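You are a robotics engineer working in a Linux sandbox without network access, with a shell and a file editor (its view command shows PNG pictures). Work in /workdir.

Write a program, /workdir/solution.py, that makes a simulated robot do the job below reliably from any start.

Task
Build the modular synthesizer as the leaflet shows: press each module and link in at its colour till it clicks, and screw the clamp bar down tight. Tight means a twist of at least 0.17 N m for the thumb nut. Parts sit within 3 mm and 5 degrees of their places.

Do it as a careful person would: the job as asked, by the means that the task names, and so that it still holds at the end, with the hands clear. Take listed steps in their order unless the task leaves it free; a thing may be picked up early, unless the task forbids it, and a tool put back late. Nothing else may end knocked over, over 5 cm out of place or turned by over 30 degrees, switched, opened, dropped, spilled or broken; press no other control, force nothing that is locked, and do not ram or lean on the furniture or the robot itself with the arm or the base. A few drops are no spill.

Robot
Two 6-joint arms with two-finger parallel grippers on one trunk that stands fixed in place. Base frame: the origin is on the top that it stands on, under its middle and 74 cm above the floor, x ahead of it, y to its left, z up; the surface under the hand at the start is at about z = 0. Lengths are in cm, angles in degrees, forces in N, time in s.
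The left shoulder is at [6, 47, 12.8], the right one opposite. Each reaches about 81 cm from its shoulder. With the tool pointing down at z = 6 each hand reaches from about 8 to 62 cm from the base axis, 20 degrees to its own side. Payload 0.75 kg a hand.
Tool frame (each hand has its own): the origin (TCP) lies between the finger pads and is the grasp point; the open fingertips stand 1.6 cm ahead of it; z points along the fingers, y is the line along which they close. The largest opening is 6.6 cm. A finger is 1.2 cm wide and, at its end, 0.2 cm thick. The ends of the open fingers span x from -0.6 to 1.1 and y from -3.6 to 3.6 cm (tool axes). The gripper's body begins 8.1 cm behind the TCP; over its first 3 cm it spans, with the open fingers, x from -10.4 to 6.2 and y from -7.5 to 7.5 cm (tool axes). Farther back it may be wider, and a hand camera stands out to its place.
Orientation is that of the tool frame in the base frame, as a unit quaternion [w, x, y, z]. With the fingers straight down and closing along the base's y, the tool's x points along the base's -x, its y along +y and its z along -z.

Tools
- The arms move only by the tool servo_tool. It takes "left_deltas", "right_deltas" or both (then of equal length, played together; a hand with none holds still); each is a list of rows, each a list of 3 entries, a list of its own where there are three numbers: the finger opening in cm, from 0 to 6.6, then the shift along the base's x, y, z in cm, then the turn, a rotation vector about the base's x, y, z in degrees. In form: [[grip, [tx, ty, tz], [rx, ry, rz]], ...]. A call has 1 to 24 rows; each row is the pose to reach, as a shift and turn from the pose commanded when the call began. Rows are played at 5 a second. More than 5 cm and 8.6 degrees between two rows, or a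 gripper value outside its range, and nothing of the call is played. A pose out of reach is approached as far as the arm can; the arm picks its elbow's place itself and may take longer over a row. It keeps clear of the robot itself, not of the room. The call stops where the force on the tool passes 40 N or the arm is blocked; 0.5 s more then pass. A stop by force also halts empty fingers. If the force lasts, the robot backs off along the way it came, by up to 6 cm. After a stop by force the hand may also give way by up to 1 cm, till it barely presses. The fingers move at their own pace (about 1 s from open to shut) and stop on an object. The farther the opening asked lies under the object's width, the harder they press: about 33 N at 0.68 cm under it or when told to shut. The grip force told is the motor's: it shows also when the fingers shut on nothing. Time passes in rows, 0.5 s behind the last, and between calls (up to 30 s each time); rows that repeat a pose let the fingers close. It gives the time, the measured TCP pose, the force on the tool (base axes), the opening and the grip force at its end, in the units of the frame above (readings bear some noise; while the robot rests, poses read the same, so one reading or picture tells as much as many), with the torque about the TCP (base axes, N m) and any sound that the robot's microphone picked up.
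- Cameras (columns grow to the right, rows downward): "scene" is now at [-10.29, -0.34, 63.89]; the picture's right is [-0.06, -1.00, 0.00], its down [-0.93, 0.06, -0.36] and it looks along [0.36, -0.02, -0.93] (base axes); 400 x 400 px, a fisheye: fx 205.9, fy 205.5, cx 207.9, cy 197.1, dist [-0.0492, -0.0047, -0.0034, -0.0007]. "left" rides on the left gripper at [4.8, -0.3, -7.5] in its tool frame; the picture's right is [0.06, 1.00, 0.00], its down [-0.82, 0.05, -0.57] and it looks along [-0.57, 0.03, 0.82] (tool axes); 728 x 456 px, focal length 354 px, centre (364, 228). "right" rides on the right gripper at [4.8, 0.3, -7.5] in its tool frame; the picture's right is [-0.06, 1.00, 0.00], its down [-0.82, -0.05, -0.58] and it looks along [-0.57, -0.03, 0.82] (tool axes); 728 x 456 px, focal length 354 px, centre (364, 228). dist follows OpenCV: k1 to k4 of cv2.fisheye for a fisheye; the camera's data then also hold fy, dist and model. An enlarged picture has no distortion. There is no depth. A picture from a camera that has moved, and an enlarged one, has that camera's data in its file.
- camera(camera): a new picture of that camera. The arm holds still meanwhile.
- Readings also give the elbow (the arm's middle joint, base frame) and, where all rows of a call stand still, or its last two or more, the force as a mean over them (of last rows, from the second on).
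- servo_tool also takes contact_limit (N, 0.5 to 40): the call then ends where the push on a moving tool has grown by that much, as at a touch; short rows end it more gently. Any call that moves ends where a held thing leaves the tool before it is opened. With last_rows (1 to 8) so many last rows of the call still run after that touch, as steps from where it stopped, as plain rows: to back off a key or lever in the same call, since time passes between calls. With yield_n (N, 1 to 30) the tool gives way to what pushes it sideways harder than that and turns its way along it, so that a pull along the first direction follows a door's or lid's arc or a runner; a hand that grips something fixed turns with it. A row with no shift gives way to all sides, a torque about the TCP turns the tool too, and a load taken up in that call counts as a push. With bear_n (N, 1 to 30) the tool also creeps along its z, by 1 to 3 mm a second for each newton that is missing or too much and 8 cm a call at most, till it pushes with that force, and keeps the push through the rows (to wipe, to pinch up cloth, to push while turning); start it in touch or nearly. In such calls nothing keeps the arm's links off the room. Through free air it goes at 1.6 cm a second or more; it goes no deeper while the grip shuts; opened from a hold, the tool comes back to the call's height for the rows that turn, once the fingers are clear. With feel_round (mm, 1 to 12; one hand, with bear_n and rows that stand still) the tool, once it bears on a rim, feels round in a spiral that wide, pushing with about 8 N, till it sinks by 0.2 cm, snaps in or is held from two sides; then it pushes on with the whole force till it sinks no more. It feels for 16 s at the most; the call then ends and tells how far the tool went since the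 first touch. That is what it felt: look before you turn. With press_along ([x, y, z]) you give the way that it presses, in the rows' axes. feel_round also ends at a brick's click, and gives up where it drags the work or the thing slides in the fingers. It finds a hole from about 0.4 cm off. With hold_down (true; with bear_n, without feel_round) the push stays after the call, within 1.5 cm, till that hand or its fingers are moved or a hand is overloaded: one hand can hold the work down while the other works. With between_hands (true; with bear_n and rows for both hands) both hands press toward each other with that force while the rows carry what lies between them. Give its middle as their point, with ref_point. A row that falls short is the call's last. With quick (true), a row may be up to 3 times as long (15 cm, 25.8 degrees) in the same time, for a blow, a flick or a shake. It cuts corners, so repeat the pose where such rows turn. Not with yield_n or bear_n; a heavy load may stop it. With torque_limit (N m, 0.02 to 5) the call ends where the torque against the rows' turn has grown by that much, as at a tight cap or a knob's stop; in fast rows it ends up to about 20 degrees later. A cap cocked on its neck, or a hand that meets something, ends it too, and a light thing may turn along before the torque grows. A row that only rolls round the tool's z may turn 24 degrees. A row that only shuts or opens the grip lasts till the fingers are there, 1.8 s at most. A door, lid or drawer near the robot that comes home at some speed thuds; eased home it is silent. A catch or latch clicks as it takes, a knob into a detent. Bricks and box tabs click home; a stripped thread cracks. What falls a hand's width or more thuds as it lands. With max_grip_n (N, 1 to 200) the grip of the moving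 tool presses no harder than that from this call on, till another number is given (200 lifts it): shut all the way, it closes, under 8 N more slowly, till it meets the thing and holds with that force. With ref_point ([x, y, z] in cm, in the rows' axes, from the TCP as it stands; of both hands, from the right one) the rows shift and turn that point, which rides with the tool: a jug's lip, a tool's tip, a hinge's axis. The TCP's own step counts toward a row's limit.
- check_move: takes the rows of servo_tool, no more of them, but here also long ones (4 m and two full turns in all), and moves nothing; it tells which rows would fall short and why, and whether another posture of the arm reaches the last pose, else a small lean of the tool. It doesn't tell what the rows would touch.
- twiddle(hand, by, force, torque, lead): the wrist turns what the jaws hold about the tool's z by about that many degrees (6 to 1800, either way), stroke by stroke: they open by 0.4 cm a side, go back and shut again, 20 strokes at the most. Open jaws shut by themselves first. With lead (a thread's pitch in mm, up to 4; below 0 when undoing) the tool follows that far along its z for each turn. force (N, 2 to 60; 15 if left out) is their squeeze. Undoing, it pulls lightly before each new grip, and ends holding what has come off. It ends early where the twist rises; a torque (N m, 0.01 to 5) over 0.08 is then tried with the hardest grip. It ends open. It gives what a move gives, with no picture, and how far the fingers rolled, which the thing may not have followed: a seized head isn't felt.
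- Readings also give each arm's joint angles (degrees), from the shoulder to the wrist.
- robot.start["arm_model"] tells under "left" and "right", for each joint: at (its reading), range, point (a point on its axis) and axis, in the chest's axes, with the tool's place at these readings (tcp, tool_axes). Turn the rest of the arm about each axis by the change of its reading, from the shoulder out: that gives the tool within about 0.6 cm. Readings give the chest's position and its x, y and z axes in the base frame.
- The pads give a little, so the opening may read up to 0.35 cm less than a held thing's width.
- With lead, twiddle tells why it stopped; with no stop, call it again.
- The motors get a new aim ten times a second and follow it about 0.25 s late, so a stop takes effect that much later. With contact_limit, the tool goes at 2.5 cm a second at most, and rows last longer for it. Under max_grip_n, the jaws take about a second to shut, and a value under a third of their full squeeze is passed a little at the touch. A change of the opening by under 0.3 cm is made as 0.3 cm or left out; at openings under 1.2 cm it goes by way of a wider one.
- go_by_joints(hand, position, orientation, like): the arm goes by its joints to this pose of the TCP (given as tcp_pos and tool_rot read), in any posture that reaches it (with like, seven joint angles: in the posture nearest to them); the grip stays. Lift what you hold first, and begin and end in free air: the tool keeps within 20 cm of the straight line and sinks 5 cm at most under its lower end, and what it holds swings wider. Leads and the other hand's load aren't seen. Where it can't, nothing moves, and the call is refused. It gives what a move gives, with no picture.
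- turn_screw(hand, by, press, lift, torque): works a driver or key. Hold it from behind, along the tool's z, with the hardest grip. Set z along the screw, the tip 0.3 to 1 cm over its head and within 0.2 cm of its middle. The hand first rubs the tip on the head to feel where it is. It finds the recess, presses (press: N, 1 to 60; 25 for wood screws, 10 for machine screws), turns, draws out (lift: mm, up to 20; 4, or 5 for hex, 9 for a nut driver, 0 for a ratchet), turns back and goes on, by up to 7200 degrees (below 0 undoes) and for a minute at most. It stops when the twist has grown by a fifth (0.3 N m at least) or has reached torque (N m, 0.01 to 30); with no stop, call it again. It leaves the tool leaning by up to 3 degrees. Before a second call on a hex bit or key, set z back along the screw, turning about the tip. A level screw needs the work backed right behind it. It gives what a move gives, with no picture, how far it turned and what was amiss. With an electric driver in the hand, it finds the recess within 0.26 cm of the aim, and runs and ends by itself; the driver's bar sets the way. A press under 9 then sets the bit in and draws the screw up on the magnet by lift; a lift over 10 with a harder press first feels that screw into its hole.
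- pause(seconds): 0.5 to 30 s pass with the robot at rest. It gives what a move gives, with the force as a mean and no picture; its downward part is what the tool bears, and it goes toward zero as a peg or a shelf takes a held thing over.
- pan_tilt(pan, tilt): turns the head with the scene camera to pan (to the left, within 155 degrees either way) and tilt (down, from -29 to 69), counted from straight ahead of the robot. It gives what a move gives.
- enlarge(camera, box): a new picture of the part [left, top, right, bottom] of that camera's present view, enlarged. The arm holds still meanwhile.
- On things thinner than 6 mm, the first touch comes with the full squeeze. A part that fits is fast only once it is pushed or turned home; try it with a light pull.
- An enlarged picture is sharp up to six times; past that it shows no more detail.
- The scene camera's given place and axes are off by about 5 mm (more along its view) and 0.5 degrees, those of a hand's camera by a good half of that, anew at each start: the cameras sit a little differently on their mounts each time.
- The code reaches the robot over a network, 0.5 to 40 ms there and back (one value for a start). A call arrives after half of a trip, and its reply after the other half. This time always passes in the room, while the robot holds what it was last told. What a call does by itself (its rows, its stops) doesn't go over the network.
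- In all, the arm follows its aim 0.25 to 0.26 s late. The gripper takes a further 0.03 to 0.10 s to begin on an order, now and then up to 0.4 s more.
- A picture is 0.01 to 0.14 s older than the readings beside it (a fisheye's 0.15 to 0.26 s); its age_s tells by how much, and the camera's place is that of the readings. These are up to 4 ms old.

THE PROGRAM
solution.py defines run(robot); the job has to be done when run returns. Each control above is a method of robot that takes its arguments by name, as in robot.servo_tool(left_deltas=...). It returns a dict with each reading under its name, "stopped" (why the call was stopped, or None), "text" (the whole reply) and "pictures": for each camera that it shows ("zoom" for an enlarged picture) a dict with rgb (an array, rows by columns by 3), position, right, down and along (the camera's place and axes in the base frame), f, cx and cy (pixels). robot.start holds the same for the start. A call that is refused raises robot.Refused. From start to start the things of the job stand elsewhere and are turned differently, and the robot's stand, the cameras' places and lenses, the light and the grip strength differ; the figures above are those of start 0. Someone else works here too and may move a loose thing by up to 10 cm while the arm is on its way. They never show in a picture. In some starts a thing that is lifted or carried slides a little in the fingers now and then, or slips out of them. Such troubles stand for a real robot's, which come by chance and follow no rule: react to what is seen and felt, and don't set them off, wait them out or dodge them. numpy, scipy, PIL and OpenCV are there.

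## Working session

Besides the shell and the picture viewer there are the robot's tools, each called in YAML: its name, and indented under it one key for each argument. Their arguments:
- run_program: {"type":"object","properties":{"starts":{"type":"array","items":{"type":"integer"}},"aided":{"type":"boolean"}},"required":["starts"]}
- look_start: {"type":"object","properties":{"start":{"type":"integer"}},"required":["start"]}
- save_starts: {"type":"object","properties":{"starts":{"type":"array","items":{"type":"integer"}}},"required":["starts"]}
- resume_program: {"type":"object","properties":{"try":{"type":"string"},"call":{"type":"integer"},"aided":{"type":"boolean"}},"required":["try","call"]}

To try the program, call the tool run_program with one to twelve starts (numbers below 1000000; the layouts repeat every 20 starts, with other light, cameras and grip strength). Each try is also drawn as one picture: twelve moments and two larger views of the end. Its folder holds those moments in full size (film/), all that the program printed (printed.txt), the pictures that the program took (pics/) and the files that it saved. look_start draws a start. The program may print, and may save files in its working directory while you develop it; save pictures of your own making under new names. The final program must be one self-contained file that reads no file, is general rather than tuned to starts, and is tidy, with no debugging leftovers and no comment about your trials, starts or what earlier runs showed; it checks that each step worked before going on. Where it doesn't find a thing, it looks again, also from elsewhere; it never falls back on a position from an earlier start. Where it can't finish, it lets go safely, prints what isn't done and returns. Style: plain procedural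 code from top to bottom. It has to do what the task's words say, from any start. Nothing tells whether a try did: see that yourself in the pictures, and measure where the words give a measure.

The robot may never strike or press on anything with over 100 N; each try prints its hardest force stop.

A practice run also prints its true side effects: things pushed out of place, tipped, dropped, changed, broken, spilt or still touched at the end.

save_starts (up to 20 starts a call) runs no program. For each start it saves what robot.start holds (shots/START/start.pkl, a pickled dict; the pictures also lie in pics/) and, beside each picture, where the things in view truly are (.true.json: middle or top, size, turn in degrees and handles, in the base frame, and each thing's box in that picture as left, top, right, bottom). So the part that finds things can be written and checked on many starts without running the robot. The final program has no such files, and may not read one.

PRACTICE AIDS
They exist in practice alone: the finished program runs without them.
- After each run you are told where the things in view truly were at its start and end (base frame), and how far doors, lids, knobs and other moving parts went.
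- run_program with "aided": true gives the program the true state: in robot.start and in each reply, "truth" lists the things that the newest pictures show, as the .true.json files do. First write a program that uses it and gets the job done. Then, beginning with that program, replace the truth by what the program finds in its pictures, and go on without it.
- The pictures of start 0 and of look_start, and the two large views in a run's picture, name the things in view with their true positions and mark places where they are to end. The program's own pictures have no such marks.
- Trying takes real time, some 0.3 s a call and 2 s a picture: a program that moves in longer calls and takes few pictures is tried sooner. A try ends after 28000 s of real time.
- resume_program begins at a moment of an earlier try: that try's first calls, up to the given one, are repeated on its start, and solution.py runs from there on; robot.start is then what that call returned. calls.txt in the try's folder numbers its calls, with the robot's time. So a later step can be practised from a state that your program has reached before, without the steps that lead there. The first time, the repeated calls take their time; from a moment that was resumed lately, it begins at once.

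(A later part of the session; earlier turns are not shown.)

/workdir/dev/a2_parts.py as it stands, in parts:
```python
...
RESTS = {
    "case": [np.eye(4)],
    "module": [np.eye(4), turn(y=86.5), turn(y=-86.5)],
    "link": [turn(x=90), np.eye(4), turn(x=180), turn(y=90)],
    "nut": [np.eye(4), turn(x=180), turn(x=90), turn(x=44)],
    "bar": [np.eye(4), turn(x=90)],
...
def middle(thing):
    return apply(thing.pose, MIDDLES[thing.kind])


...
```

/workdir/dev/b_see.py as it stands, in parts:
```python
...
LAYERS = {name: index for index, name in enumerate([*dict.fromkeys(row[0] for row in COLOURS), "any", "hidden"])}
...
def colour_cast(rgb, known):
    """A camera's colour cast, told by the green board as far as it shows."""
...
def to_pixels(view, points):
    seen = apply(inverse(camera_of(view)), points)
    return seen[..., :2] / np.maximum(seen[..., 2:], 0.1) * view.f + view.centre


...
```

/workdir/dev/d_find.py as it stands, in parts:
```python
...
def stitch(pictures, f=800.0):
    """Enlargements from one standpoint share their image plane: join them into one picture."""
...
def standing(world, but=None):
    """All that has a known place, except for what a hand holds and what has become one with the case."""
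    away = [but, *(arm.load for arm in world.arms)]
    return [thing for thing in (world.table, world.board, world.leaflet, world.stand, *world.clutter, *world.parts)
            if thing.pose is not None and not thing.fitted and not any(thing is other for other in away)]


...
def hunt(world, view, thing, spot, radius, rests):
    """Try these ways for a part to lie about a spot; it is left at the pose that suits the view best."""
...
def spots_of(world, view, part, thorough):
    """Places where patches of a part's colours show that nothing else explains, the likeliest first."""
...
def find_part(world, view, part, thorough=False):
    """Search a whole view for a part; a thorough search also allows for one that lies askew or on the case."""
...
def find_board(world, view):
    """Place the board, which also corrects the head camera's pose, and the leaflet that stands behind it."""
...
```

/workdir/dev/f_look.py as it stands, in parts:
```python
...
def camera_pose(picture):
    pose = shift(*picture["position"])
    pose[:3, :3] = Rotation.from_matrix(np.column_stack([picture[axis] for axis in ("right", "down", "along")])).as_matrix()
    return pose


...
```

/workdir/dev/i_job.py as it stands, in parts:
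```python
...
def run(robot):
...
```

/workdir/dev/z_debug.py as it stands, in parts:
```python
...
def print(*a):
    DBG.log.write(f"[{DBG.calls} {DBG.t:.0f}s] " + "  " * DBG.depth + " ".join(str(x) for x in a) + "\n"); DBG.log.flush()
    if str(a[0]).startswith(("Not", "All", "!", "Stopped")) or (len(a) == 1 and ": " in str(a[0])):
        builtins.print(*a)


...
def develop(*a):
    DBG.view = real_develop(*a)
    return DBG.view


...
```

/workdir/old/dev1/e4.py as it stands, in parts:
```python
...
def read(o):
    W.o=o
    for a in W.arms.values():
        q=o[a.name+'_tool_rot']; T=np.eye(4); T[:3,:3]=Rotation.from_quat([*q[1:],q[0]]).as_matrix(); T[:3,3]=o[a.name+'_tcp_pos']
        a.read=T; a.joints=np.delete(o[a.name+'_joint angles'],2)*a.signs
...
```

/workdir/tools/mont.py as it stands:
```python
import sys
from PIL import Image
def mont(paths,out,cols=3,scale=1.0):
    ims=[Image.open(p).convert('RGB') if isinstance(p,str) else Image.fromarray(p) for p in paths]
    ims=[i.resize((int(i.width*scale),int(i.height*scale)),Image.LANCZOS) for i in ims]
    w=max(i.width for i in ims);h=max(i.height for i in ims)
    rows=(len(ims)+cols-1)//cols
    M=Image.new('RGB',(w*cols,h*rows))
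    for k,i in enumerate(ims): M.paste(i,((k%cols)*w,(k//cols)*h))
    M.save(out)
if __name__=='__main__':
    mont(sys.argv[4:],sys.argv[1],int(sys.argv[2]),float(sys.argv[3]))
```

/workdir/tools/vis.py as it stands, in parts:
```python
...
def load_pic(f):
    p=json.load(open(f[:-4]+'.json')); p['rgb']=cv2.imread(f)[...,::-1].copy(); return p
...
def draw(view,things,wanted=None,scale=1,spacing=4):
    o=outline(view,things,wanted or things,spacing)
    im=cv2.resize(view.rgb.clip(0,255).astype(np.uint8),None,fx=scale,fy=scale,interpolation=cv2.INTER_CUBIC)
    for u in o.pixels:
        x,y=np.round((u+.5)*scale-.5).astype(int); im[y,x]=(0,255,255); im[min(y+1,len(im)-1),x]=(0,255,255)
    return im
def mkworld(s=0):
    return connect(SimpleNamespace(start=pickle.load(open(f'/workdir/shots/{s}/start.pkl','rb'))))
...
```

```bash
cd /workdir && cat dev/z_debug.py; cat tools/sum.sh tools/lg.sh; ls runs | tail -8; ls runs/018_start3 | head -50
```

```text
# ================================================================ DEV ONLY
import time, traceback, pickle, builtins, functools
np.set_printoptions(precision=2, suppress=True, linewidth=200)
DBG = SimpleNamespace(calls=0, log=None, truth={}, world=None, t=0, depth=0, looks=0, shown=[])


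def print(*a):
    DBG.log.write(f"[{DBG.calls} {DBG.t:.0f}s] " + "  " * DBG.depth + " ".join(str(x) for x in a) + "\n"); DBG.log.flush()
    if str(a[0]).startswith(("Not", "All", "!", "Stopped")) or (len(a) == 1 and ": " in str(a[0])):
        builtins.print(*a)


class Spy:
    def __init__(self, robot):
        self.r, self.start, self.Refused = robot, robot.start, robot.Refused

    def __getattr__(self, name):
        def call(**k):
            o = getattr(self.r, name)(**k)
            DBG.grip = max(o.get("left_grip_force", 0), o.get("right_grip_force", 0))
            DBG.calls += 1; DBG.t = o.get("time_s", DBG.t)
            for t in o.get("truth") or []:
                DBG.truth.setdefault(t["name"], {})
            if o.get("truth"):
                for n in {t["name"] for t in o["truth"]}:
                    DBG.truth[n] = [t for t in o["truth"] if t["name"] == n]
            odd = [l for l in o.get("text", "").split("\n") if not l.startswith(("left_", "right_", "time_s", "chest", "head pan", "truth"))]
            DBG.odd = [l for l in odd if l.strip() and 'joints allow' not in l] if name == "servo_tool" else ""
            if name not in ("camera", "enlarge") and (o.get("stopped") or name == "twiddle" or any(w in o.get("text", "") for w in ("heard", "felt", "sank"))):
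                print("   reply", name, [l for l in odd if "joints allow" not in l])
            return o
        return call


def truth_note(thing):
    key = {"case": "synthesizer case"}.get(thing.name, "nut" if thing.kind == "nut" else thing.name.split()[0] + (" shorting" if thing.kind == "link" else " "))
    found = [t for n, ts in DBG.truth.items() if key in n for t in ts]
    if not found or thing.kind not in MIDDLES:
        return ""
    t = min(found, key=lambda t: size(middle(thing) - t["centre"]))
    return f"err {middle(thing) - t['centre']} tilt {angle(thing.pose[:3, 2], UP):.0f}/{t['tilt']}"


def overlay(view, things, name):
    im = view.rgb.clip(0, 255).astype(np.uint8)
    for u in outline(view, things, [t for t in things if t.kind in MIDDLES or t.kind == "board"], 4).pixels:
        x, y = np.round(u).astype(int); im[y, x] = (0, 255, 255); im[min(y + 1, len(im) - 1), x] = (0, 255, 255)
    cv2.putText(im, name, (4, 16), cv2.FONT_HERSHEY_SIMPLEX, 0.55, (255, 255, 0), 2)
    cv2.imwrite(name + ".jpg", im[..., ::-1], [cv2.IMWRITE_JPEG_QUALITY, 90])


def traced(name, after=None):
    f = globals()[name]
    def g(*a, **k):
        if not after:
            print(name, *[getattr(x, "name", "") for x in a]); DBG.depth += 1
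        try:
            r = f(*a, **k)
        except Mishap as e:
            if not after: print("MISHAP", e)
            raise
        finally:
            if not after: DBG.depth -= 1
        if after: after(r, *a, **k)
        return r
    globals()[name] = g


def after_look(view, world, arm, *a, **k):
    riders, view.riders = view.riders, view.riders[:1]
    things = standing(world) + [arm.load] * bool(arm.load)
    overlay(view, things, f"L{DBG.calls:04d}")
    view.riders = riders
    print("look", arm.name, view.good, "err", arm.errors, "|", "; ".join(f"{t.name} {t.sighted}/{t.match:.2f}" + (" " + truth_note(t) if DBG.truth else "") for t in things if t.kind in MIDDLES and t.sighted >= 12),
          *(("| carried", gap(inverse(arm.hold.pose), arm.carried), f"w {arm.width} like {arm.load.likeness:.2f}") if arm.load else ()))


def after_plan(m, world, part, *a, **k):
    print("plan", m and " > ".join(f"{x.arm.name[0]} w{x.hold.width} l{x.hold.lean} ({angle(-(x.start @ x.hold.pose)[:3, 2], UP):.0f}/{angle(-(x.end @ x.hold.pose)[:3, 2], UP):.0f}) from {x.start[:3, 3]} t{angle(x.start[:3, 2], UP):.0f} to {x.end[:3, 3]}" for x in m))


for name in "get_bearings survey carry locate inspect pick insert set_down put_back press screw fit_part recover in_seat confirm".split():
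    if name in globals(): traced(name)
traced("look", after_look); traced("plan", after_plan)
traced("find_mount", lambda r, w, a: print("mount", a.name, r, a.mount[:3, 3]))
traced("connect", lambda w, r: setattr(DBG, "world", w))
traced("find_part", lambda r, w, v, p, *a: print("find", p.name, r, r and (middle(p), round(angle(p.pose[:3, 2], UP)), truth_note(p))))
traced("hunt", lambda r, w, v, p, *a: v.body is w.head or print("hunt", p.name, round(r), middle(p), "tilt", round(angle(p.pose[:3, 2], UP)), f"{p.sighted}/{p.match:.2f}/{p.likeness:.2f}"))
traced("settle", lambda r, w, a, g, *x, **k: off_by(a, g) > 0.12 and print("settle left", gap(a.pose, g), a.force))
traced("lower", lambda r, w, a, tool, *x: print("LOWER", a.load and a.load.name, round(r, 2), gap(tool, a.pose)[:2], "F", a.force[2]))
traced("stroke", lambda r, w, p, last: print("STROKE", round(p.turned), round(r, 2), "idle", round(np.median(p.torques[:30]), 3), np.array(p.torques[-6:]) if r > 0.07 else "", "w", p.arm.width, "grip", DBG.grip, "case", w.case.pose[:2, 3], round(heading(w.case.pose[:3, 0]), 1)))
traced("turning_range", lambda r, w, a, t: print("range", a.name, r))
traced("bear_down", lambda r, w, a, t, f: (w.clicks or r) and print("PRESS", f, gap(t, a.pose)[:3], a.force, w.clicks))
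real_develop = develop


def develop(*a):
    DBG.view = real_develop(*a)
    return DBG.view


def after_head(r, world, arm):
    hand = SimpleNamespace(shape=shape(HAND_BODY + finger_solids(FINGER_SHADE, arm.width)), pose=arm.pose, kind="hand")
    overlay(DBG.view, standing(world) + [arm.load, hand], f"H{DBG.calls:04d}")
    print("HEAD", arm.load.name, r[:2], f"{arm.load.sighted}/{arm.load.match:.2f} case {world.case.sighted}/{world.case.match:.2f}", *((truth_note(arm.load), truth_note(world.case)) if DBG.truth else ()))


traced("misjudged", after_head)
traced("survey", lambda v, w, *a: cv2.imwrite(f"S{DBG.calls:04d}.jpg", v.rgb.clip(0, 255).astype(np.uint8)[..., ::-1]))
real_play = play


def play(world, arm, path, *a, **k):
    before = arm.joints
    r = real_play(world, arm, path, *a, **k)
    DBG.moves.write(f"[{DBG.calls}] {arm.name[0]} n{len(path)} q {arm.joints} want {path[-1] - before} left {path[-1] - arm.joints} = {gap(forward(arm, arm.joints), forward(arm, path[-1]))} F {arm.force} w {arm.width} {r or ''} {DBG.odd}\n"); DBG.moves.flush()
    return r


real_run = run


def run(robot):
    DBG.log, DBG.moves = open("log.txt", "w"), open("moves.txt", "w"); t0 = time.process_time()
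    try:
        real_run(Spy(robot))
    except Exception:
        print("!", ''.join(l for l in traceback.format_exc().splitlines(True) if l.startswith(('  File','<run','Val','Typ','Ind','Key','Att','Nam','Ref','num','Zer')) and ', in g' not in l).replace('File "solution.py", line','')[-500:])
    print("! calls", DBG.calls, "cpu", round(time.process_time() - t0))
#!/bin/bash
# sum.sh run_dir_prefix [pattern] [width]
for d in /workdir/runs/$1*; do echo "== $(basename $d)"; sed -E 's/^\[([0-9]+) [0-9]+s\] +/\1 /; s/  +/ /g; s/np.float64//g; s/ module//g; s/thumb //g' $d/log.txt | grep -E "^[0-9]+ (${2:-LOWER [a-z]|HEAD|PRESS|MISHAP|!|Not|All|Stopped|reply.*(stopped|thud|crack)})" | uniq -f1 | cut -c1-${3:-150}; done
#!/bin/bash
# lg.sh run from [width]
grep -v " park " /workdir/runs/$1*/log.txt | sed -n "/$2/,\$p" | sed -E 's/ err \[[^]]*\] \|/ |/; s/  +/ /g' | cut -c1-${3:-260}
015_start2
016_start2
016_start3
017_start2
017_start3
018_start0
018_start12
018_start3
H0092.jpg
L0021.jpg
L0024.jpg
L0033.jpg
L0035.jpg
L0038.jpg
L0043.jpg
L0047.jpg
L0052.jpg
L0070.jpg
L0073.jpg
L0075.jpg
L0080.jpg
L0084.jpg
L0087.jpg
L0089.jpg
L0091.jpg
L0108.jpg
L0115.jpg
L0119.jpg
L0120.jpg
S0015.jpg
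S0149.jpg
calls.txt
film
film.png
log.txt
moves.txt
pics
printed.txt
solution.py
```

```bash
cd /workdir && sed -E 's/ err \[[^]]*\] \|/ |/; s/  +/ /g' runs/018_start3/log.txt | cut -c1-230 | head -80
```

```text
[0 0s] get_bearings 
[5 5s] survey 
[15 15s] find case True (array([33.46, -6.66, 3.31]), 0, 'err [ 0.16 0.44 -1.19] tilt 0/0')
[15 15s] find clamp bar True (array([ 20.83, -27.05, 2.49]), 4, 'err [0.03 0.55 0.09] tilt 4/0')
[15 15s] find orange module True (array([ 30.15, -37.74, 3.22]), 83, 'err [-0.15 0.56 0.32] tilt 83/86')
[15 15s] find purple module True (array([34.47, 10.42, 4.13]), 1, 'err [0.17 0.52 0.03] tilt 1/0')
[15 15s] find pink module True (array([ 35.54, -27.48, 2.96]), 85, 'err [0.14 0.42 0.06] tilt 85/86')
[15 15s] find white module True (array([36.3 , 16.67, 3.07]), 87, 'err [0.1 0.57 0.17] tilt 87/86')
[15 15s] find left thumb nut True (array([ 14.49, -23.45, 0.93]), 3, 'err [0.09 0.45 0.13] tilt 3/0')
[15 15s] find right thumb nut True (array([ 14.59, -13.86, 0.96]), 3, 'err [-0.11 0.54 0.16] tilt 3/180')
[15 15s] find blue link True (array([14.42, 28.01, 0.63]), 91, 'err [-0.08 0.41 0.03] tilt 91/90')
[15 15s] find yellow link True (array([22.39, 7.46, 2.62]), 4, 'err [0.09 0.56 0.22] tilt 4/0')
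[15 15s] find red link True (array([22.69, 10.76, 1.69]), 90, 'err [ 0.19 0.76 -0.01] tilt 90/90')
[18 35s] mount left True [ 4.91 0.08 -7.64]
[21 39s] look left True | case 272/0.83 err [ 0.1 0.49 -1.19] tilt 0/0; orange module 41/0.49 err [-0.15 0.56 0.32] tilt 83/86; pink module 85/0.69 err [0.14 0.42 0.06] tilt 85/86; right thumb nut 22/0.86 err [-0.11 0.54 0.16] til
[24 46s] look left True | case 416/0.77 err [ 0.08 0.47 -1.19] tilt 0/0; purple module 107/0.44 err [0.17 0.52 0.03] tilt 1/0; white module 37/0.46 err [0.1 0.57 0.17] tilt 87/86; pink module 96/0.72 err [0.14 0.42 0.06] tilt 85/8
[31 61s] mount right True [ 4.87 0.72 -7.8 ]
[33 64s] look right True | case 432/0.88 err [ 0.05 0.46 -1.19] tilt 0/0; orange module 30/0.37 err [-0.15 0.56 0.32] tilt 83/86; purple module 66/0.70 err [0.17 0.52 0.03] tilt 1/0; white module 40/0.78 err [0.1 0.57 0.17] tilt 8
[35 68s] look right True | case 285/0.89 err [-0.01 0.49 -1.19] tilt 0/0; orange module 46/0.59 err [-0.15 0.56 0.32] tilt 83/86; pink module 104/0.65 err [0.14 0.42 0.06] tilt 85/86; right thumb nut 27/0.81 err [-0.11 0.54 0.16] 
[35 68s] fit_part orange module
[35 68s] carry orange module 
[35 68s] locate orange module
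[35 68s] inspect orange module
[38 72s] look right True | orange module 196/0.74 err [0.11 0.5 0.19] tilt 86/86; clamp bar 53/0.92 err [0.03 0.55 0.09] tilt 4/0
[38 72s] plan r w3.0 l-58 (28/58) from [ 30.18 -38.12 3.11] t86 to [ 29. -36. 4.5] > r w1.2 l0 (0/0) from [ 29. -36. 4.5] t0 to [33.28 -1.06 6.71]
[38 72s] pick orange module 
[43 82s] look right True | case 20/0.80 err [ 0.01 0.51 -1.19] tilt 0/0; orange module 188/0.64 err [0.1 0.43 0.08] tilt 86/86; pink module 144/0.75 err [0.14 0.42 0.06] tilt 85/86; clamp bar 61/0.82 err [0.03 0.55 0.09] tilt 4/0
[47 86s] look right True | case 19/1.00 err [-0.01 0.55 -1.19] tilt 0/0; orange module 192/0.68 err [0.1 0.44 0.05] tilt 86/86; pink module 146/0.75 err [0.14 0.42 0.06] tilt 85/86; clamp bar 64/0.84 err [0.03 0.55 0.09] tilt 4/0
[52 91s] look right True | pink module 32/0.81 err [0.14 0.42 0.06] tilt 85/86; clamp bar 68/0.99 err [0.03 0.55 0.09] tilt 4/0; orange module 87/0.89 err [ 0.23 0.68 -0.05] tilt 86/85 | carried [-0.12 -0.01 0.2 -0.15 -1.09 0.05] 
[52 91s] set_down right 
[57 102s] settle left [-0.14 0.01 0.06 0.11 0.15 0.03] [ 4.8 -2.5 -2.1]
[64 109s] LOWER orange module -0.07 [ 0.01 -0.02] F 1.6
[66 111s] locate orange module
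[66 111s] inspect orange module
[70 119s] look right True | orange module 217/0.62 err [0.07 0.48 0.02] tilt 0/0; pink module 144/0.81 err [0.14 0.42 0.06] tilt 85/86; clamp bar 101/1.00 err [0.03 0.55 0.09] tilt 4/0
[70 119s] plan r w1.2 l0 (0/0) from [ 28.96 -36.22 4.52] t0 to [33.27 -1. 6.71]
[70 119s] pick orange module 
[73 123s] look right True | orange module 209/0.56 err [-0.08 0.42 0.15] tilt 0/0; pink module 36/0.83 err [0.14 0.42 0.06] tilt 85/86
[75 124s] look right True | orange module 207/0.57 err [-0.09 0.43 0.16] tilt 0/0; pink module 37/0.73 err [0.14 0.42 0.06] tilt 85/86
[80 130s] look right True | pink module 32/0.94 err [0.14 0.42 0.06] tilt 85/86; orange module 136/0.41 err [0.09 0.49 0.11] tilt 1/0 | carried [-0.2 0.04 -0.18 -0.1 0.05 0.31] w 1.12 like 0.78
[80 130s] insert right 
[84 138s] look right True | case 147/0.84 err [ 0.05 0.56 -1.19] tilt 0/0; purple module 132/0.36 err [0.17 0.52 0.03] tilt 1/0; white module 64/0.58 err [0.1 0.57 0.17] tilt 87/86; orange module 139/0.45 err [ 0.02 0.59 -0.03] ti
[87 141s] look right True | case 146/0.82 err [ 0.08 0.56 -1.19] tilt 0/0; purple module 123/0.32 err [0.17 0.52 0.03] tilt 1/0; white module 24/0.62 err [0.1 0.57 0.17] tilt 87/86; orange module 141/0.44 err [ 0.08 0.59 -0.02] ti
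[89 142s] look right True | case 113/0.81 err [ 0.07 0.54 -1.19] tilt 0/0; purple module 126/0.30 err [0.17 0.52 0.03] tilt 1/0; orange module 138/0.46 err [0.1 0.53 0.03] tilt 1/1 | carried [-0.15 0.03 -0.14 0.81 -0.18 0.23] w 1.
[91 143s] look right True | case 118/0.81 err [ 0.1 0.55 -1.19] tilt 0/0; purple module 108/0.34 err [0.17 0.52 0.03] tilt 1/0; orange module 141/0.44 err [0.16 0.57 0.04] tilt 1/2 | carried [-0.15 0.03 -0.15 0.41 -0.14 0.24] w 1.
[92 143s] HEAD orange module [ 0. -0.] 61/0.21 case 542/0.71 err [0.16 0.57 0.04] tilt 1/2 err [ 0.1 0.55 -1.19] tilt 0/0
[103 154s] LOWER orange module 0.07 [0.02 0.02] F -1.1
[105 157s] press orange module
[108 160s] look right True | case 162/0.80 err [ 0.11 0.56 -1.19] tilt 0/0; orange module 88/0.51 err [ 0.14 0.54 -0.01] tilt 0/1; purple module 131/0.34 err [0.17 0.52 0.03] tilt 1/0; white module 36/0.67 err [0.1 0.57 0.17] tilt
[114 166s] settle left [ 0.13 0.11 0.08 0.28 -0.33 0.11] [-1.8 -4.4 -4.4]
[115 166s] look right True | case 160/0.81 err [ 0.11 0.56 -1.19] tilt 0/0; orange module 86/0.55 err [ 0.14 0.54 -0.01] tilt 0/1; purple module 127/0.32 err [0.17 0.52 0.03] tilt 1/0; white module 26/0.77 err [0.1 0.57 0.17] tilt
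[119 169s] look right True | case 156/0.82 err [ 0.11 0.56 -1.19] tilt 0/0; orange module 86/0.57 err [ 0.14 0.54 -0.01] tilt 0/1; purple module 120/0.29 err [0.17 0.52 0.03] tilt 1/0; white module 32/0.69 err [0.1 0.57 0.17] tilt
[120 169s] look right True | case 155/0.80 err [ 0.13 0.56 -1.19] tilt 0/0; orange module 85/0.58 err [-0.2 0.56 -0.03] tilt 2/1; purple module 125/0.28 err [0.17 0.52 0.03] tilt 1/0; white module 32/0.66 err [0.1 0.57 0.17] tilt 
[129 178s] LOWER None -0.1 [ 0.1 -0.1] F 0.6
[139 188s] reply servo_tool ['stops so far: 1, the hardest at 42 N', 'stopped in row 2 (right hand): the force on the tool passed its limit at 42 N (the readings are from after the stop); the commanded pose is now the measured one
[139 188s] PRESS 36 [ 0.09 -0.2 -1.48] [-2.1 -2.3 -1.6] 0
[140 190s] MISHAP it didn't click
[140 190s] orange module: it didn't click
[140 190s] recover 
[140 190s] survey 
[149 198s] ! 1796, in run
 1659, in run
 1627, in fit_part
 1615, in recover
 1121, in review
TypeError: can't multiply sequence by non-int of type 'numpy.bool'

[149 198s] ! calls 149 cpu 27
```

```bash
cd /workdir && sed -E 's/ err \[[^]]*\] \|/ |/; s/  +/ /g' runs/018_start0/log.txt | cut -c1-200 | head -50; ls runs/018_start0
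```

```text
[0 0s] get_bearings 
[5 5s] survey 
[15 14s] find case True (array([34.3 , 2.23, 3.31]), 0, 'err [ 1. -0.67 -1.19] tilt 0/0')
[15 14s] find clamp bar True (array([ 21.49, -18.22, 2.44]), 1, 'err [ 0.69 -0.62 0.04] tilt 1/0')
[15 14s] find orange module False False
[15 14s] find orange module False False
[15 14s] find purple module True (array([36.63, 19.9 , 2.91]), 91, 'err [ 1.23 -0.6 0.01] tilt 91/86')
[15 14s] find pink module True (array([ 32.43, -13.12, 2.91]), 85, 'err [ 0.83 -0.72 0.01] tilt 85/86')
[15 14s] find white module True (array([40.05, 29.92, 2.95]), 85, 'err [ 1.25 -0.68 0.05] tilt 85/86')
[15 14s] find left thumb nut True (array([15.21, 7.46, 0.99]), 5, 'err [ 0.81 -0.54 0.19] tilt 5/180')
[15 14s] find right thumb nut True (array([18.11, 14.7 , 1.25]), 1, 'err [ 0.81 -0.5 0.25] tilt 1/15')
[15 14s] find blue link True (array([11.89, 25.52, 0.6 ]), 89, 'err [ 1.29 -0.28 0. ] tilt 89/90')
[15 14s] find yellow link True (array([23.39, 16.42, 2.62]), 2, 'err [ 1.09 -0.48 0.22] tilt 2/0')
[15 14s] find red link True (array([10.77, 19.79, 0.67]), 87, 'err [ 1.07 -0.21 0.07] tilt 87/90')
[18 49s] mount left True [ 4.95 -0.15 -7.97]
[20 51s] look left True | case 338/0.81 err [ 0.94 -0.66 -1.19] tilt 0/0; purple module 72/0.56 err [ 1.23 -0.6 0.01] tilt 91/86; white module 34/0.88 err [ 1.25 -0.68 0.05] tilt 85/86; pink module 51
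[22 55s] look left True | case 378/0.71 err [ 0.96 -0.69 -1.19] tilt 0/0; purple module 36/0.81 err [ 1.23 -0.6 0.01] tilt 91/86; pink module 40/0.75 err [ 0.83 -0.72 0.01] tilt 85/86; yellow link 27/
[28 68s] mount right True [ 5.04 0.17 -7.61]
[30 71s] look right True | case 382/0.85 err [ 0.96 -0.71 -1.19] tilt 0/0; purple module 33/0.91 err [ 1.23 -0.6 0.01] tilt 91/86; pink module 55/0.65 err [ 0.83 -0.72 0.01] tilt 85/86; yellow link 21
[32 75s] look right True | case 281/0.89 err [ 0.94 -0.76 -1.19] tilt 0/0; purple module 146/0.82 err [ 1.23 -0.6 0.01] tilt 91/86; white module 112/0.70 err [ 1.25 -0.68 0.05] tilt 85/86; left thumb 
[32 75s] fit_part orange module
[32 75s] carry orange module 
[32 75s] locate orange module
[32 75s] survey 
[41 83s] ! 1796, in run
 1659, in run
 1629, in fit_part
 1394, in carry
 1132, in locate
 1121, in review
TypeError: can't multiply sequence by non-int of type 'numpy.bool'

[41 83s] ! calls 41 cpu 40
L0020.jpg
L0022.jpg
L0030.jpg
L0032.jpg
S0015.jpg
S0041.jpg
calls.txt
film
film.png
log.txt
moves.txt
pics
printed.txt
solution.py
```

```bash
cd /workdir && python3 tools/mont.py view/a.png 2 1 runs/018_start3/L0038.jpg runs/018_start3/L0070.jpg runs/018_start3/L0080.jpg runs/018_start3/L0089.jpg; cat tools/vis.py; ls tools shots; sed -E 's/ err \[[^]]*\] \|/ |/; s/  +/ /g' runs/018_start12/log.txt | sed -n '/fit_part clamp/,$p' | cut -c1-250 | head -40
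```

```text
import os; os.environ['OMP_NUM_THREADS']='1'; os.environ['OPENBLAS_NUM_THREADS']='1'
import pickle,sys,json,time,copy,glob
sys.path.insert(0,'/workdir/tools')
from mont import mont
for f in ['/workdir/dev/a_geom.py','/workdir/dev/a2_parts.py']+sorted(glob.glob('/workdir/dev/[b-y]*_*.py')): exec(open(f).read())
np.set_printoptions(precision=2,suppress=True,linewidth=160)
def cam_pose(p): return camera_pose(p)
def read_pose(o,h):
    q=o[h+'_tool_rot']; T=np.eye(4); T[:3,:3]=Rotation.from_quat([*q[1:],q[0]]).as_matrix(); T[:3,3]=o[h+'_tcp_pos']; return T
def load_pic(f):
    p=json.load(open(f[:-4]+'.json')); p['rgb']=cv2.imread(f)[...,::-1].copy(); return p
def mkview(p,body=None,mount=np.eye(4),tint=np.ones(3)):
    return develop(p,body or SimpleNamespace(pose=cam_pose(p)),mount,tint)
def draw(view,things,wanted=None,scale=1,spacing=4):
    o=outline(view,things,wanted or things,spacing)
    im=cv2.resize(view.rgb.clip(0,255).astype(np.uint8),None,fx=scale,fy=scale,interpolation=cv2.INTER_CUBIC)
    for u in o.pixels:
        x,y=np.round((u+.5)*scale-.5).astype(int); im[y,x]=(0,255,255); im[min(y+1,len(im)-1),x]=(0,255,255)
    return im
def mkworld(s=0):
    return connect(SimpleNamespace(start=pickle.load(open(f'/workdir/shots/{s}/start.pkl','rb'))))
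def truth_of(L,name):
    key={'case':'synthesizer case','board':'board','leaflet':'leaflet'}.get(name,'nut' if 'nut' in name else name.split()[0]+(' shorting' if 'link' in name else ' '))
    return list({tuple(t['centre']):t for l in L for t in (l.get('truth') or []) if key in t['name']}.values())
shots:
0
1
10
11
12
13
14
15
16
17
18
19
2
3
4
5
6
7
8
9

tools:
dimfit.py
lg.sh
mont.py
sum.sh
vis.py
[387 504s] fit_part clamp bar
[387 504s] carry clamp bar 
[387 504s] locate clamp bar
[387 504s] inspect clamp bar
[390 509s] look right True | case 110/0.78 err [ 0.05 0. -1.19] tilt 0/0; clamp bar 123/0.89 err [ 0.05 -0.23 -0.08] tilt 2/0; right thumb nut 22/0.91 err [ 0.07 -0.15 0.06] tilt 1/0
[390 509s] plan r w1.4 l0 (2/0) from [ 20.84 -27.82 1.87] t2 to [27.85 -5.71 5.76]
[390 509s] pick clamp bar 
[394 515s] look right True | clamp bar 177/0.96 err [ 0.07 -0.01 0.02] tilt 1/0; right thumb nut 31/0.65 err [ 0.07 -0.15 0.06] tilt 1/0
[397 517s] look right True | clamp bar 176/0.98 err [0.06 0.04 0.05] tilt 2/0; right thumb nut 19/0.79 err [ 0.07 -0.15 0.06] tilt 1/0
[402 522s] look right True | right thumb nut 18/0.72 err [ 0.07 -0.15 0.06] tilt 1/0; clamp bar 158/0.98 err [ 0.04 0.08 -0.06] tilt 2/1 | carried [-0.06 -0.01 0.17 -0.21 -0.88 0.32] w 1.29 like 1.00
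[402 522s] insert right 
[403 526s] reply servo_tool ['stopped in row 9 (right hand): the held thing left the tool; the commanded pose is now the measured one']
[403 526s] MISHAP the right hand was stopped on its way
[403 526s] MISHAP the right hand was stopped on its way
[403 526s] clamp bar: the right hand was stopped on its way
[403 526s] recover 
[403 526s] survey 
[412 533s] ! 1796, in run
 1659, in run
 1627, in fit_part
 1615, in recover
 1121, in review
TypeError: can't multiply sequence by non-int of type 'numpy.bool'

[412 533s] ! calls 412 cpu 36
```

View /workdir/view/a.png

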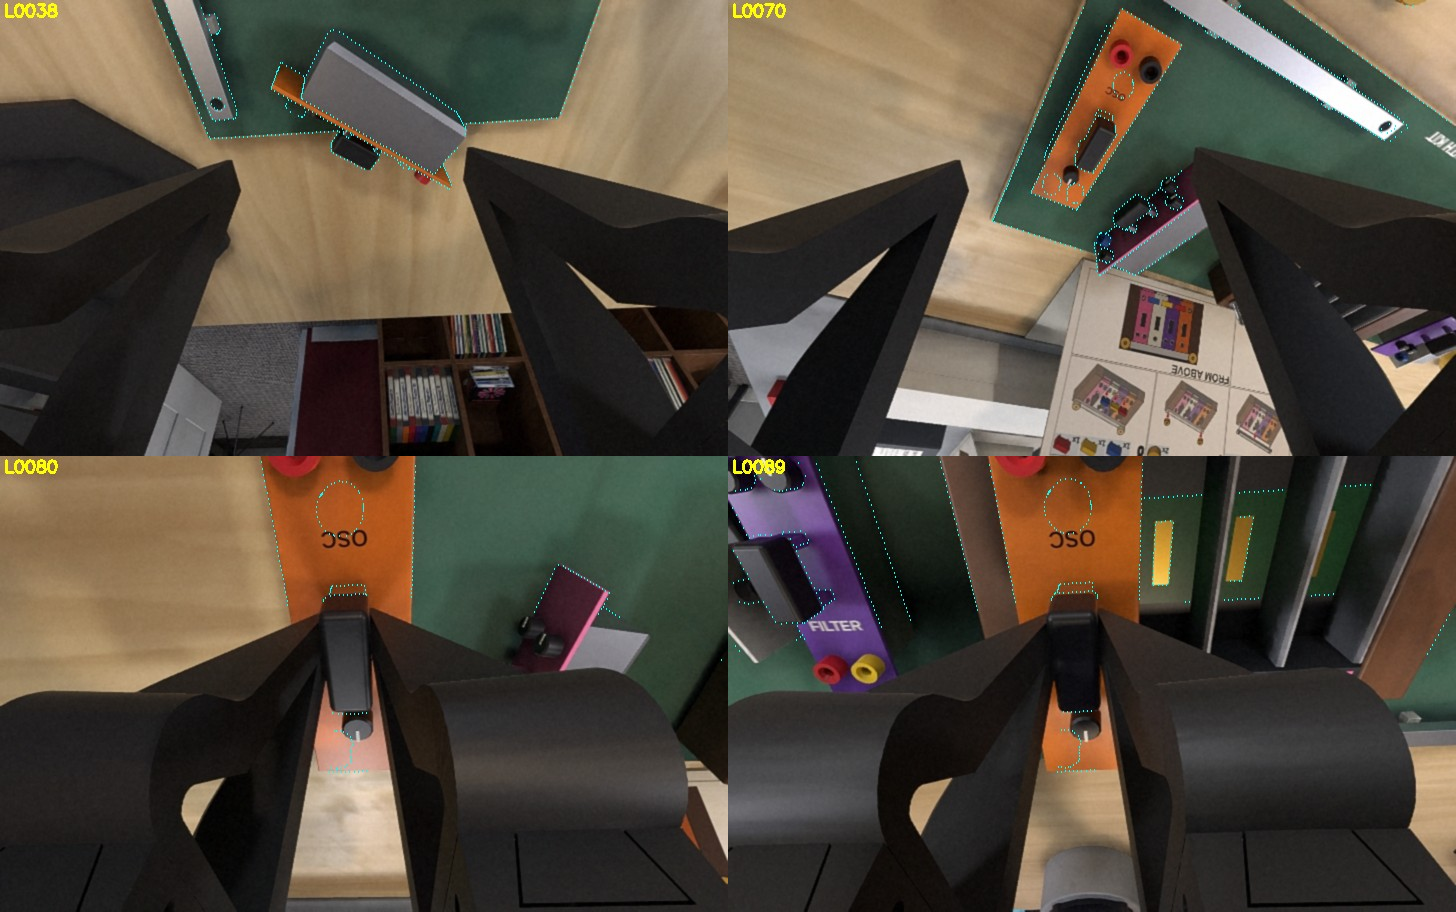

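View /workdir/runs/018_start0/S0015.jpg

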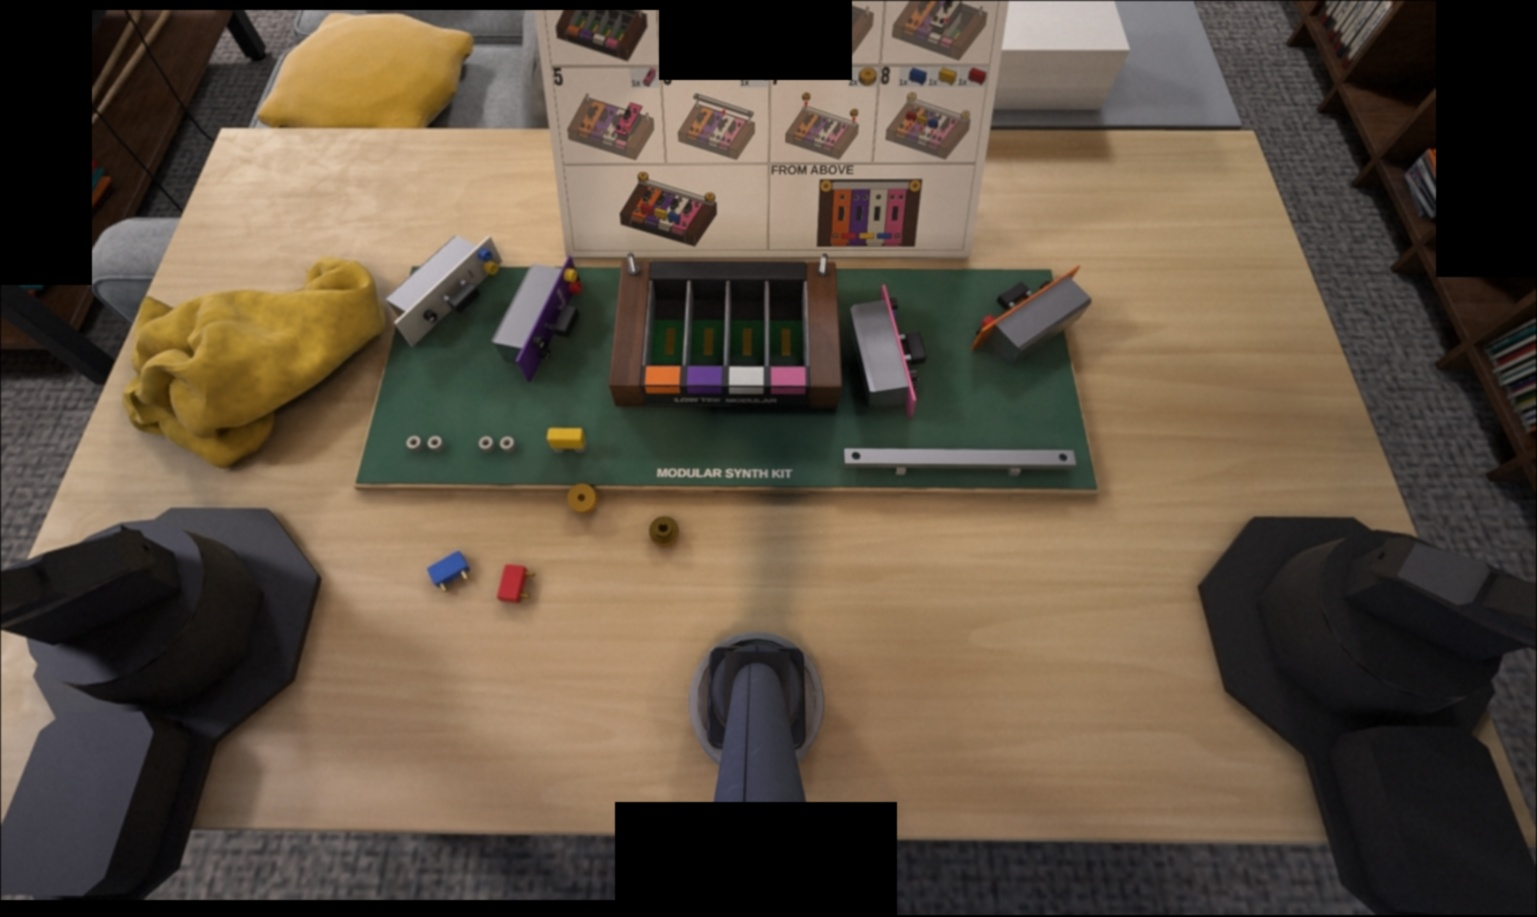

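```bash
cd /workdir && ls runs | tr '\n' ' '; echo; ls runs/018_start0/pics | head -30 | tr '\n' ' '; head -30 runs/018_start0/calls.txt | cut -c1-150
```

```text
002_start1 003_start1 004_start1 005_start1 006_start1 007_start0 007_start11 007_start12 007_start14 007_start16 007_start19 007_start2 007_start6 008_start2 008_start9 009_start2 010_start2 011_start2 012_start2 013_start2 014_start2 015_start2 016_start2 016_start3 017_start2 017_start3 018_start0 018_start12 018_start3 
000_left.json 000_left.png 000_right.json 000_right.png 000_scene.json 000_scene.png 005_scene.json 005_scene.png 011_zoom.json 011_zoom.png 012_zoom.json 012_zoom.png 013_zoom.json 013_zoom.png 014_zoom.json 014_zoom.png 015_zoom.json 015_zoom.png 016_zoom.json 016_zoom.png 020_left.json 020_left.png 022_left.json 022_left.png 025_left.json 025_left.png 033_right.json 033_right.png 035_right.json 035_right.png # Notes (dev only)
1 1.3 s servo_tool
2 2.5 s servo_tool
3 3.6 s pan_tilt
4 4.6 s pause
5 4.6 s camera
6 6.8 s servo_tool
7 9.8 s servo_tool
8 12.7 s servo_tool
9 13.8 s servo_tool
10 13.8 s enlarge
11 13.9 s enlarge
12 13.9 s enlarge
13 13.9 s enlarge
14 13.9 s enlarge
15 13.9 s enlarge
16 46.9 s servo_tool
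17 48.6 s servo_tool
18 48.6 s camera
19 51.4 s servo_tool
20 51.4 s camera
21 55.0 s servo_tool
22 55.0 s camera
23 58.4 s servo_tool
24 61.4 s servo_tool
25 63.3 s servo_tool
26 66.4 s servo_tool
27 68.1 s servo_tool
28 68.1 s camera
29 71.3 s servo_tool
30 71.3 s camera
```

```bash
cd /workdir && cat > tools/surv.py <<'EOF'
exec(open('/workdir/tools/vis.py').read())
def survey_of(run, k=0):
    s=int(run.split('start')[1])%20
    w=mkworld(s)
    fs=sorted(glob.glob(f'/workdir/runs/{run}/pics/*_zoom.png'))
    sc=sorted(glob.glob(f'/workdir/runs/{run}/pics/*_scene.png'))[1]
    w.head.lens=load_pic(sc); w.head.pose=camera_pose(w.head.lens)
    pic=stitch([load_pic(f) for f in fs[k:k+6]])
    w.head.tint=colour_cast(pic['rgb'],w.head.tint)
    return w, develop(pic,w.head,np.eye(4),w.head.tint)
EOF
cat > /tmp/t1.py <<'EOF'
exec(open('/workdir/tools/surv.py').read())
w,v=survey_of('018_start0')
print(find_board(w,v))
for p in (w.case,w.parts[5]): print(find_part(w,v,p))
p=w.parts[1]
ims=[]
for spot in spots_of(w,v,p,False)[:6]:
    r=hunt(w,v,p,spot,0.4+0.2*p.span,RESTS['module'])
    print(spot,r,p.sighted,p.match,p.likeness,middle(p))
    im=draw(v,standing(w),[p],3); x,y=(to_pixels(v,spot)*3).astype(int); ims.append(im[max(y-200,0):y+200,max(x-250,0):x+250])
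L=v.layers
x,y=1030,315
ims.append(cv2.resize((np.dstack([L[LAYERS[k]][y-67:y+67,x-83:x+83] for k in ('orange','table','tin')])*255).astype(np.uint8),(500,400)))
cv2.imwrite('/workdir/view/a.png',np.hstack([cv2.resize(i,(500,400)) for i in ims[:2]+ims[-1:]])[...,::-1])
EOF
python3 /tmp/t1.py
```

```text
True
True
True
[ 36.03 -27.67   1.1 ] 15.745962953567506 132 0.5 0.5964379906654358 [ 36.99 -26.81   2.88]
[ 33.64 -21.68   1.1 ] -1.4018422245979305 128 0.265625 0.31860050559043884 [ 34.93 -24.49   3.45]
[37.11 21.56  1.1 ] 1.0695180714130403 148 0.3918918918918919 0.07864103466272354 [36.41 19.85  3.14]
[19.47  5.35  1.1 ] 0.0 172 0.3023255813953488 0.0 [21.41  3.28  4.33]
[21.89 20.94  1.9 ] -0.0 148 0.22297297297297297 0.0 [21.91 22.21  3.94]
[14.9  41.88  1.2 ] -0.0 125 0.056 0.0 [ 7.72 34.18 18.22]
```

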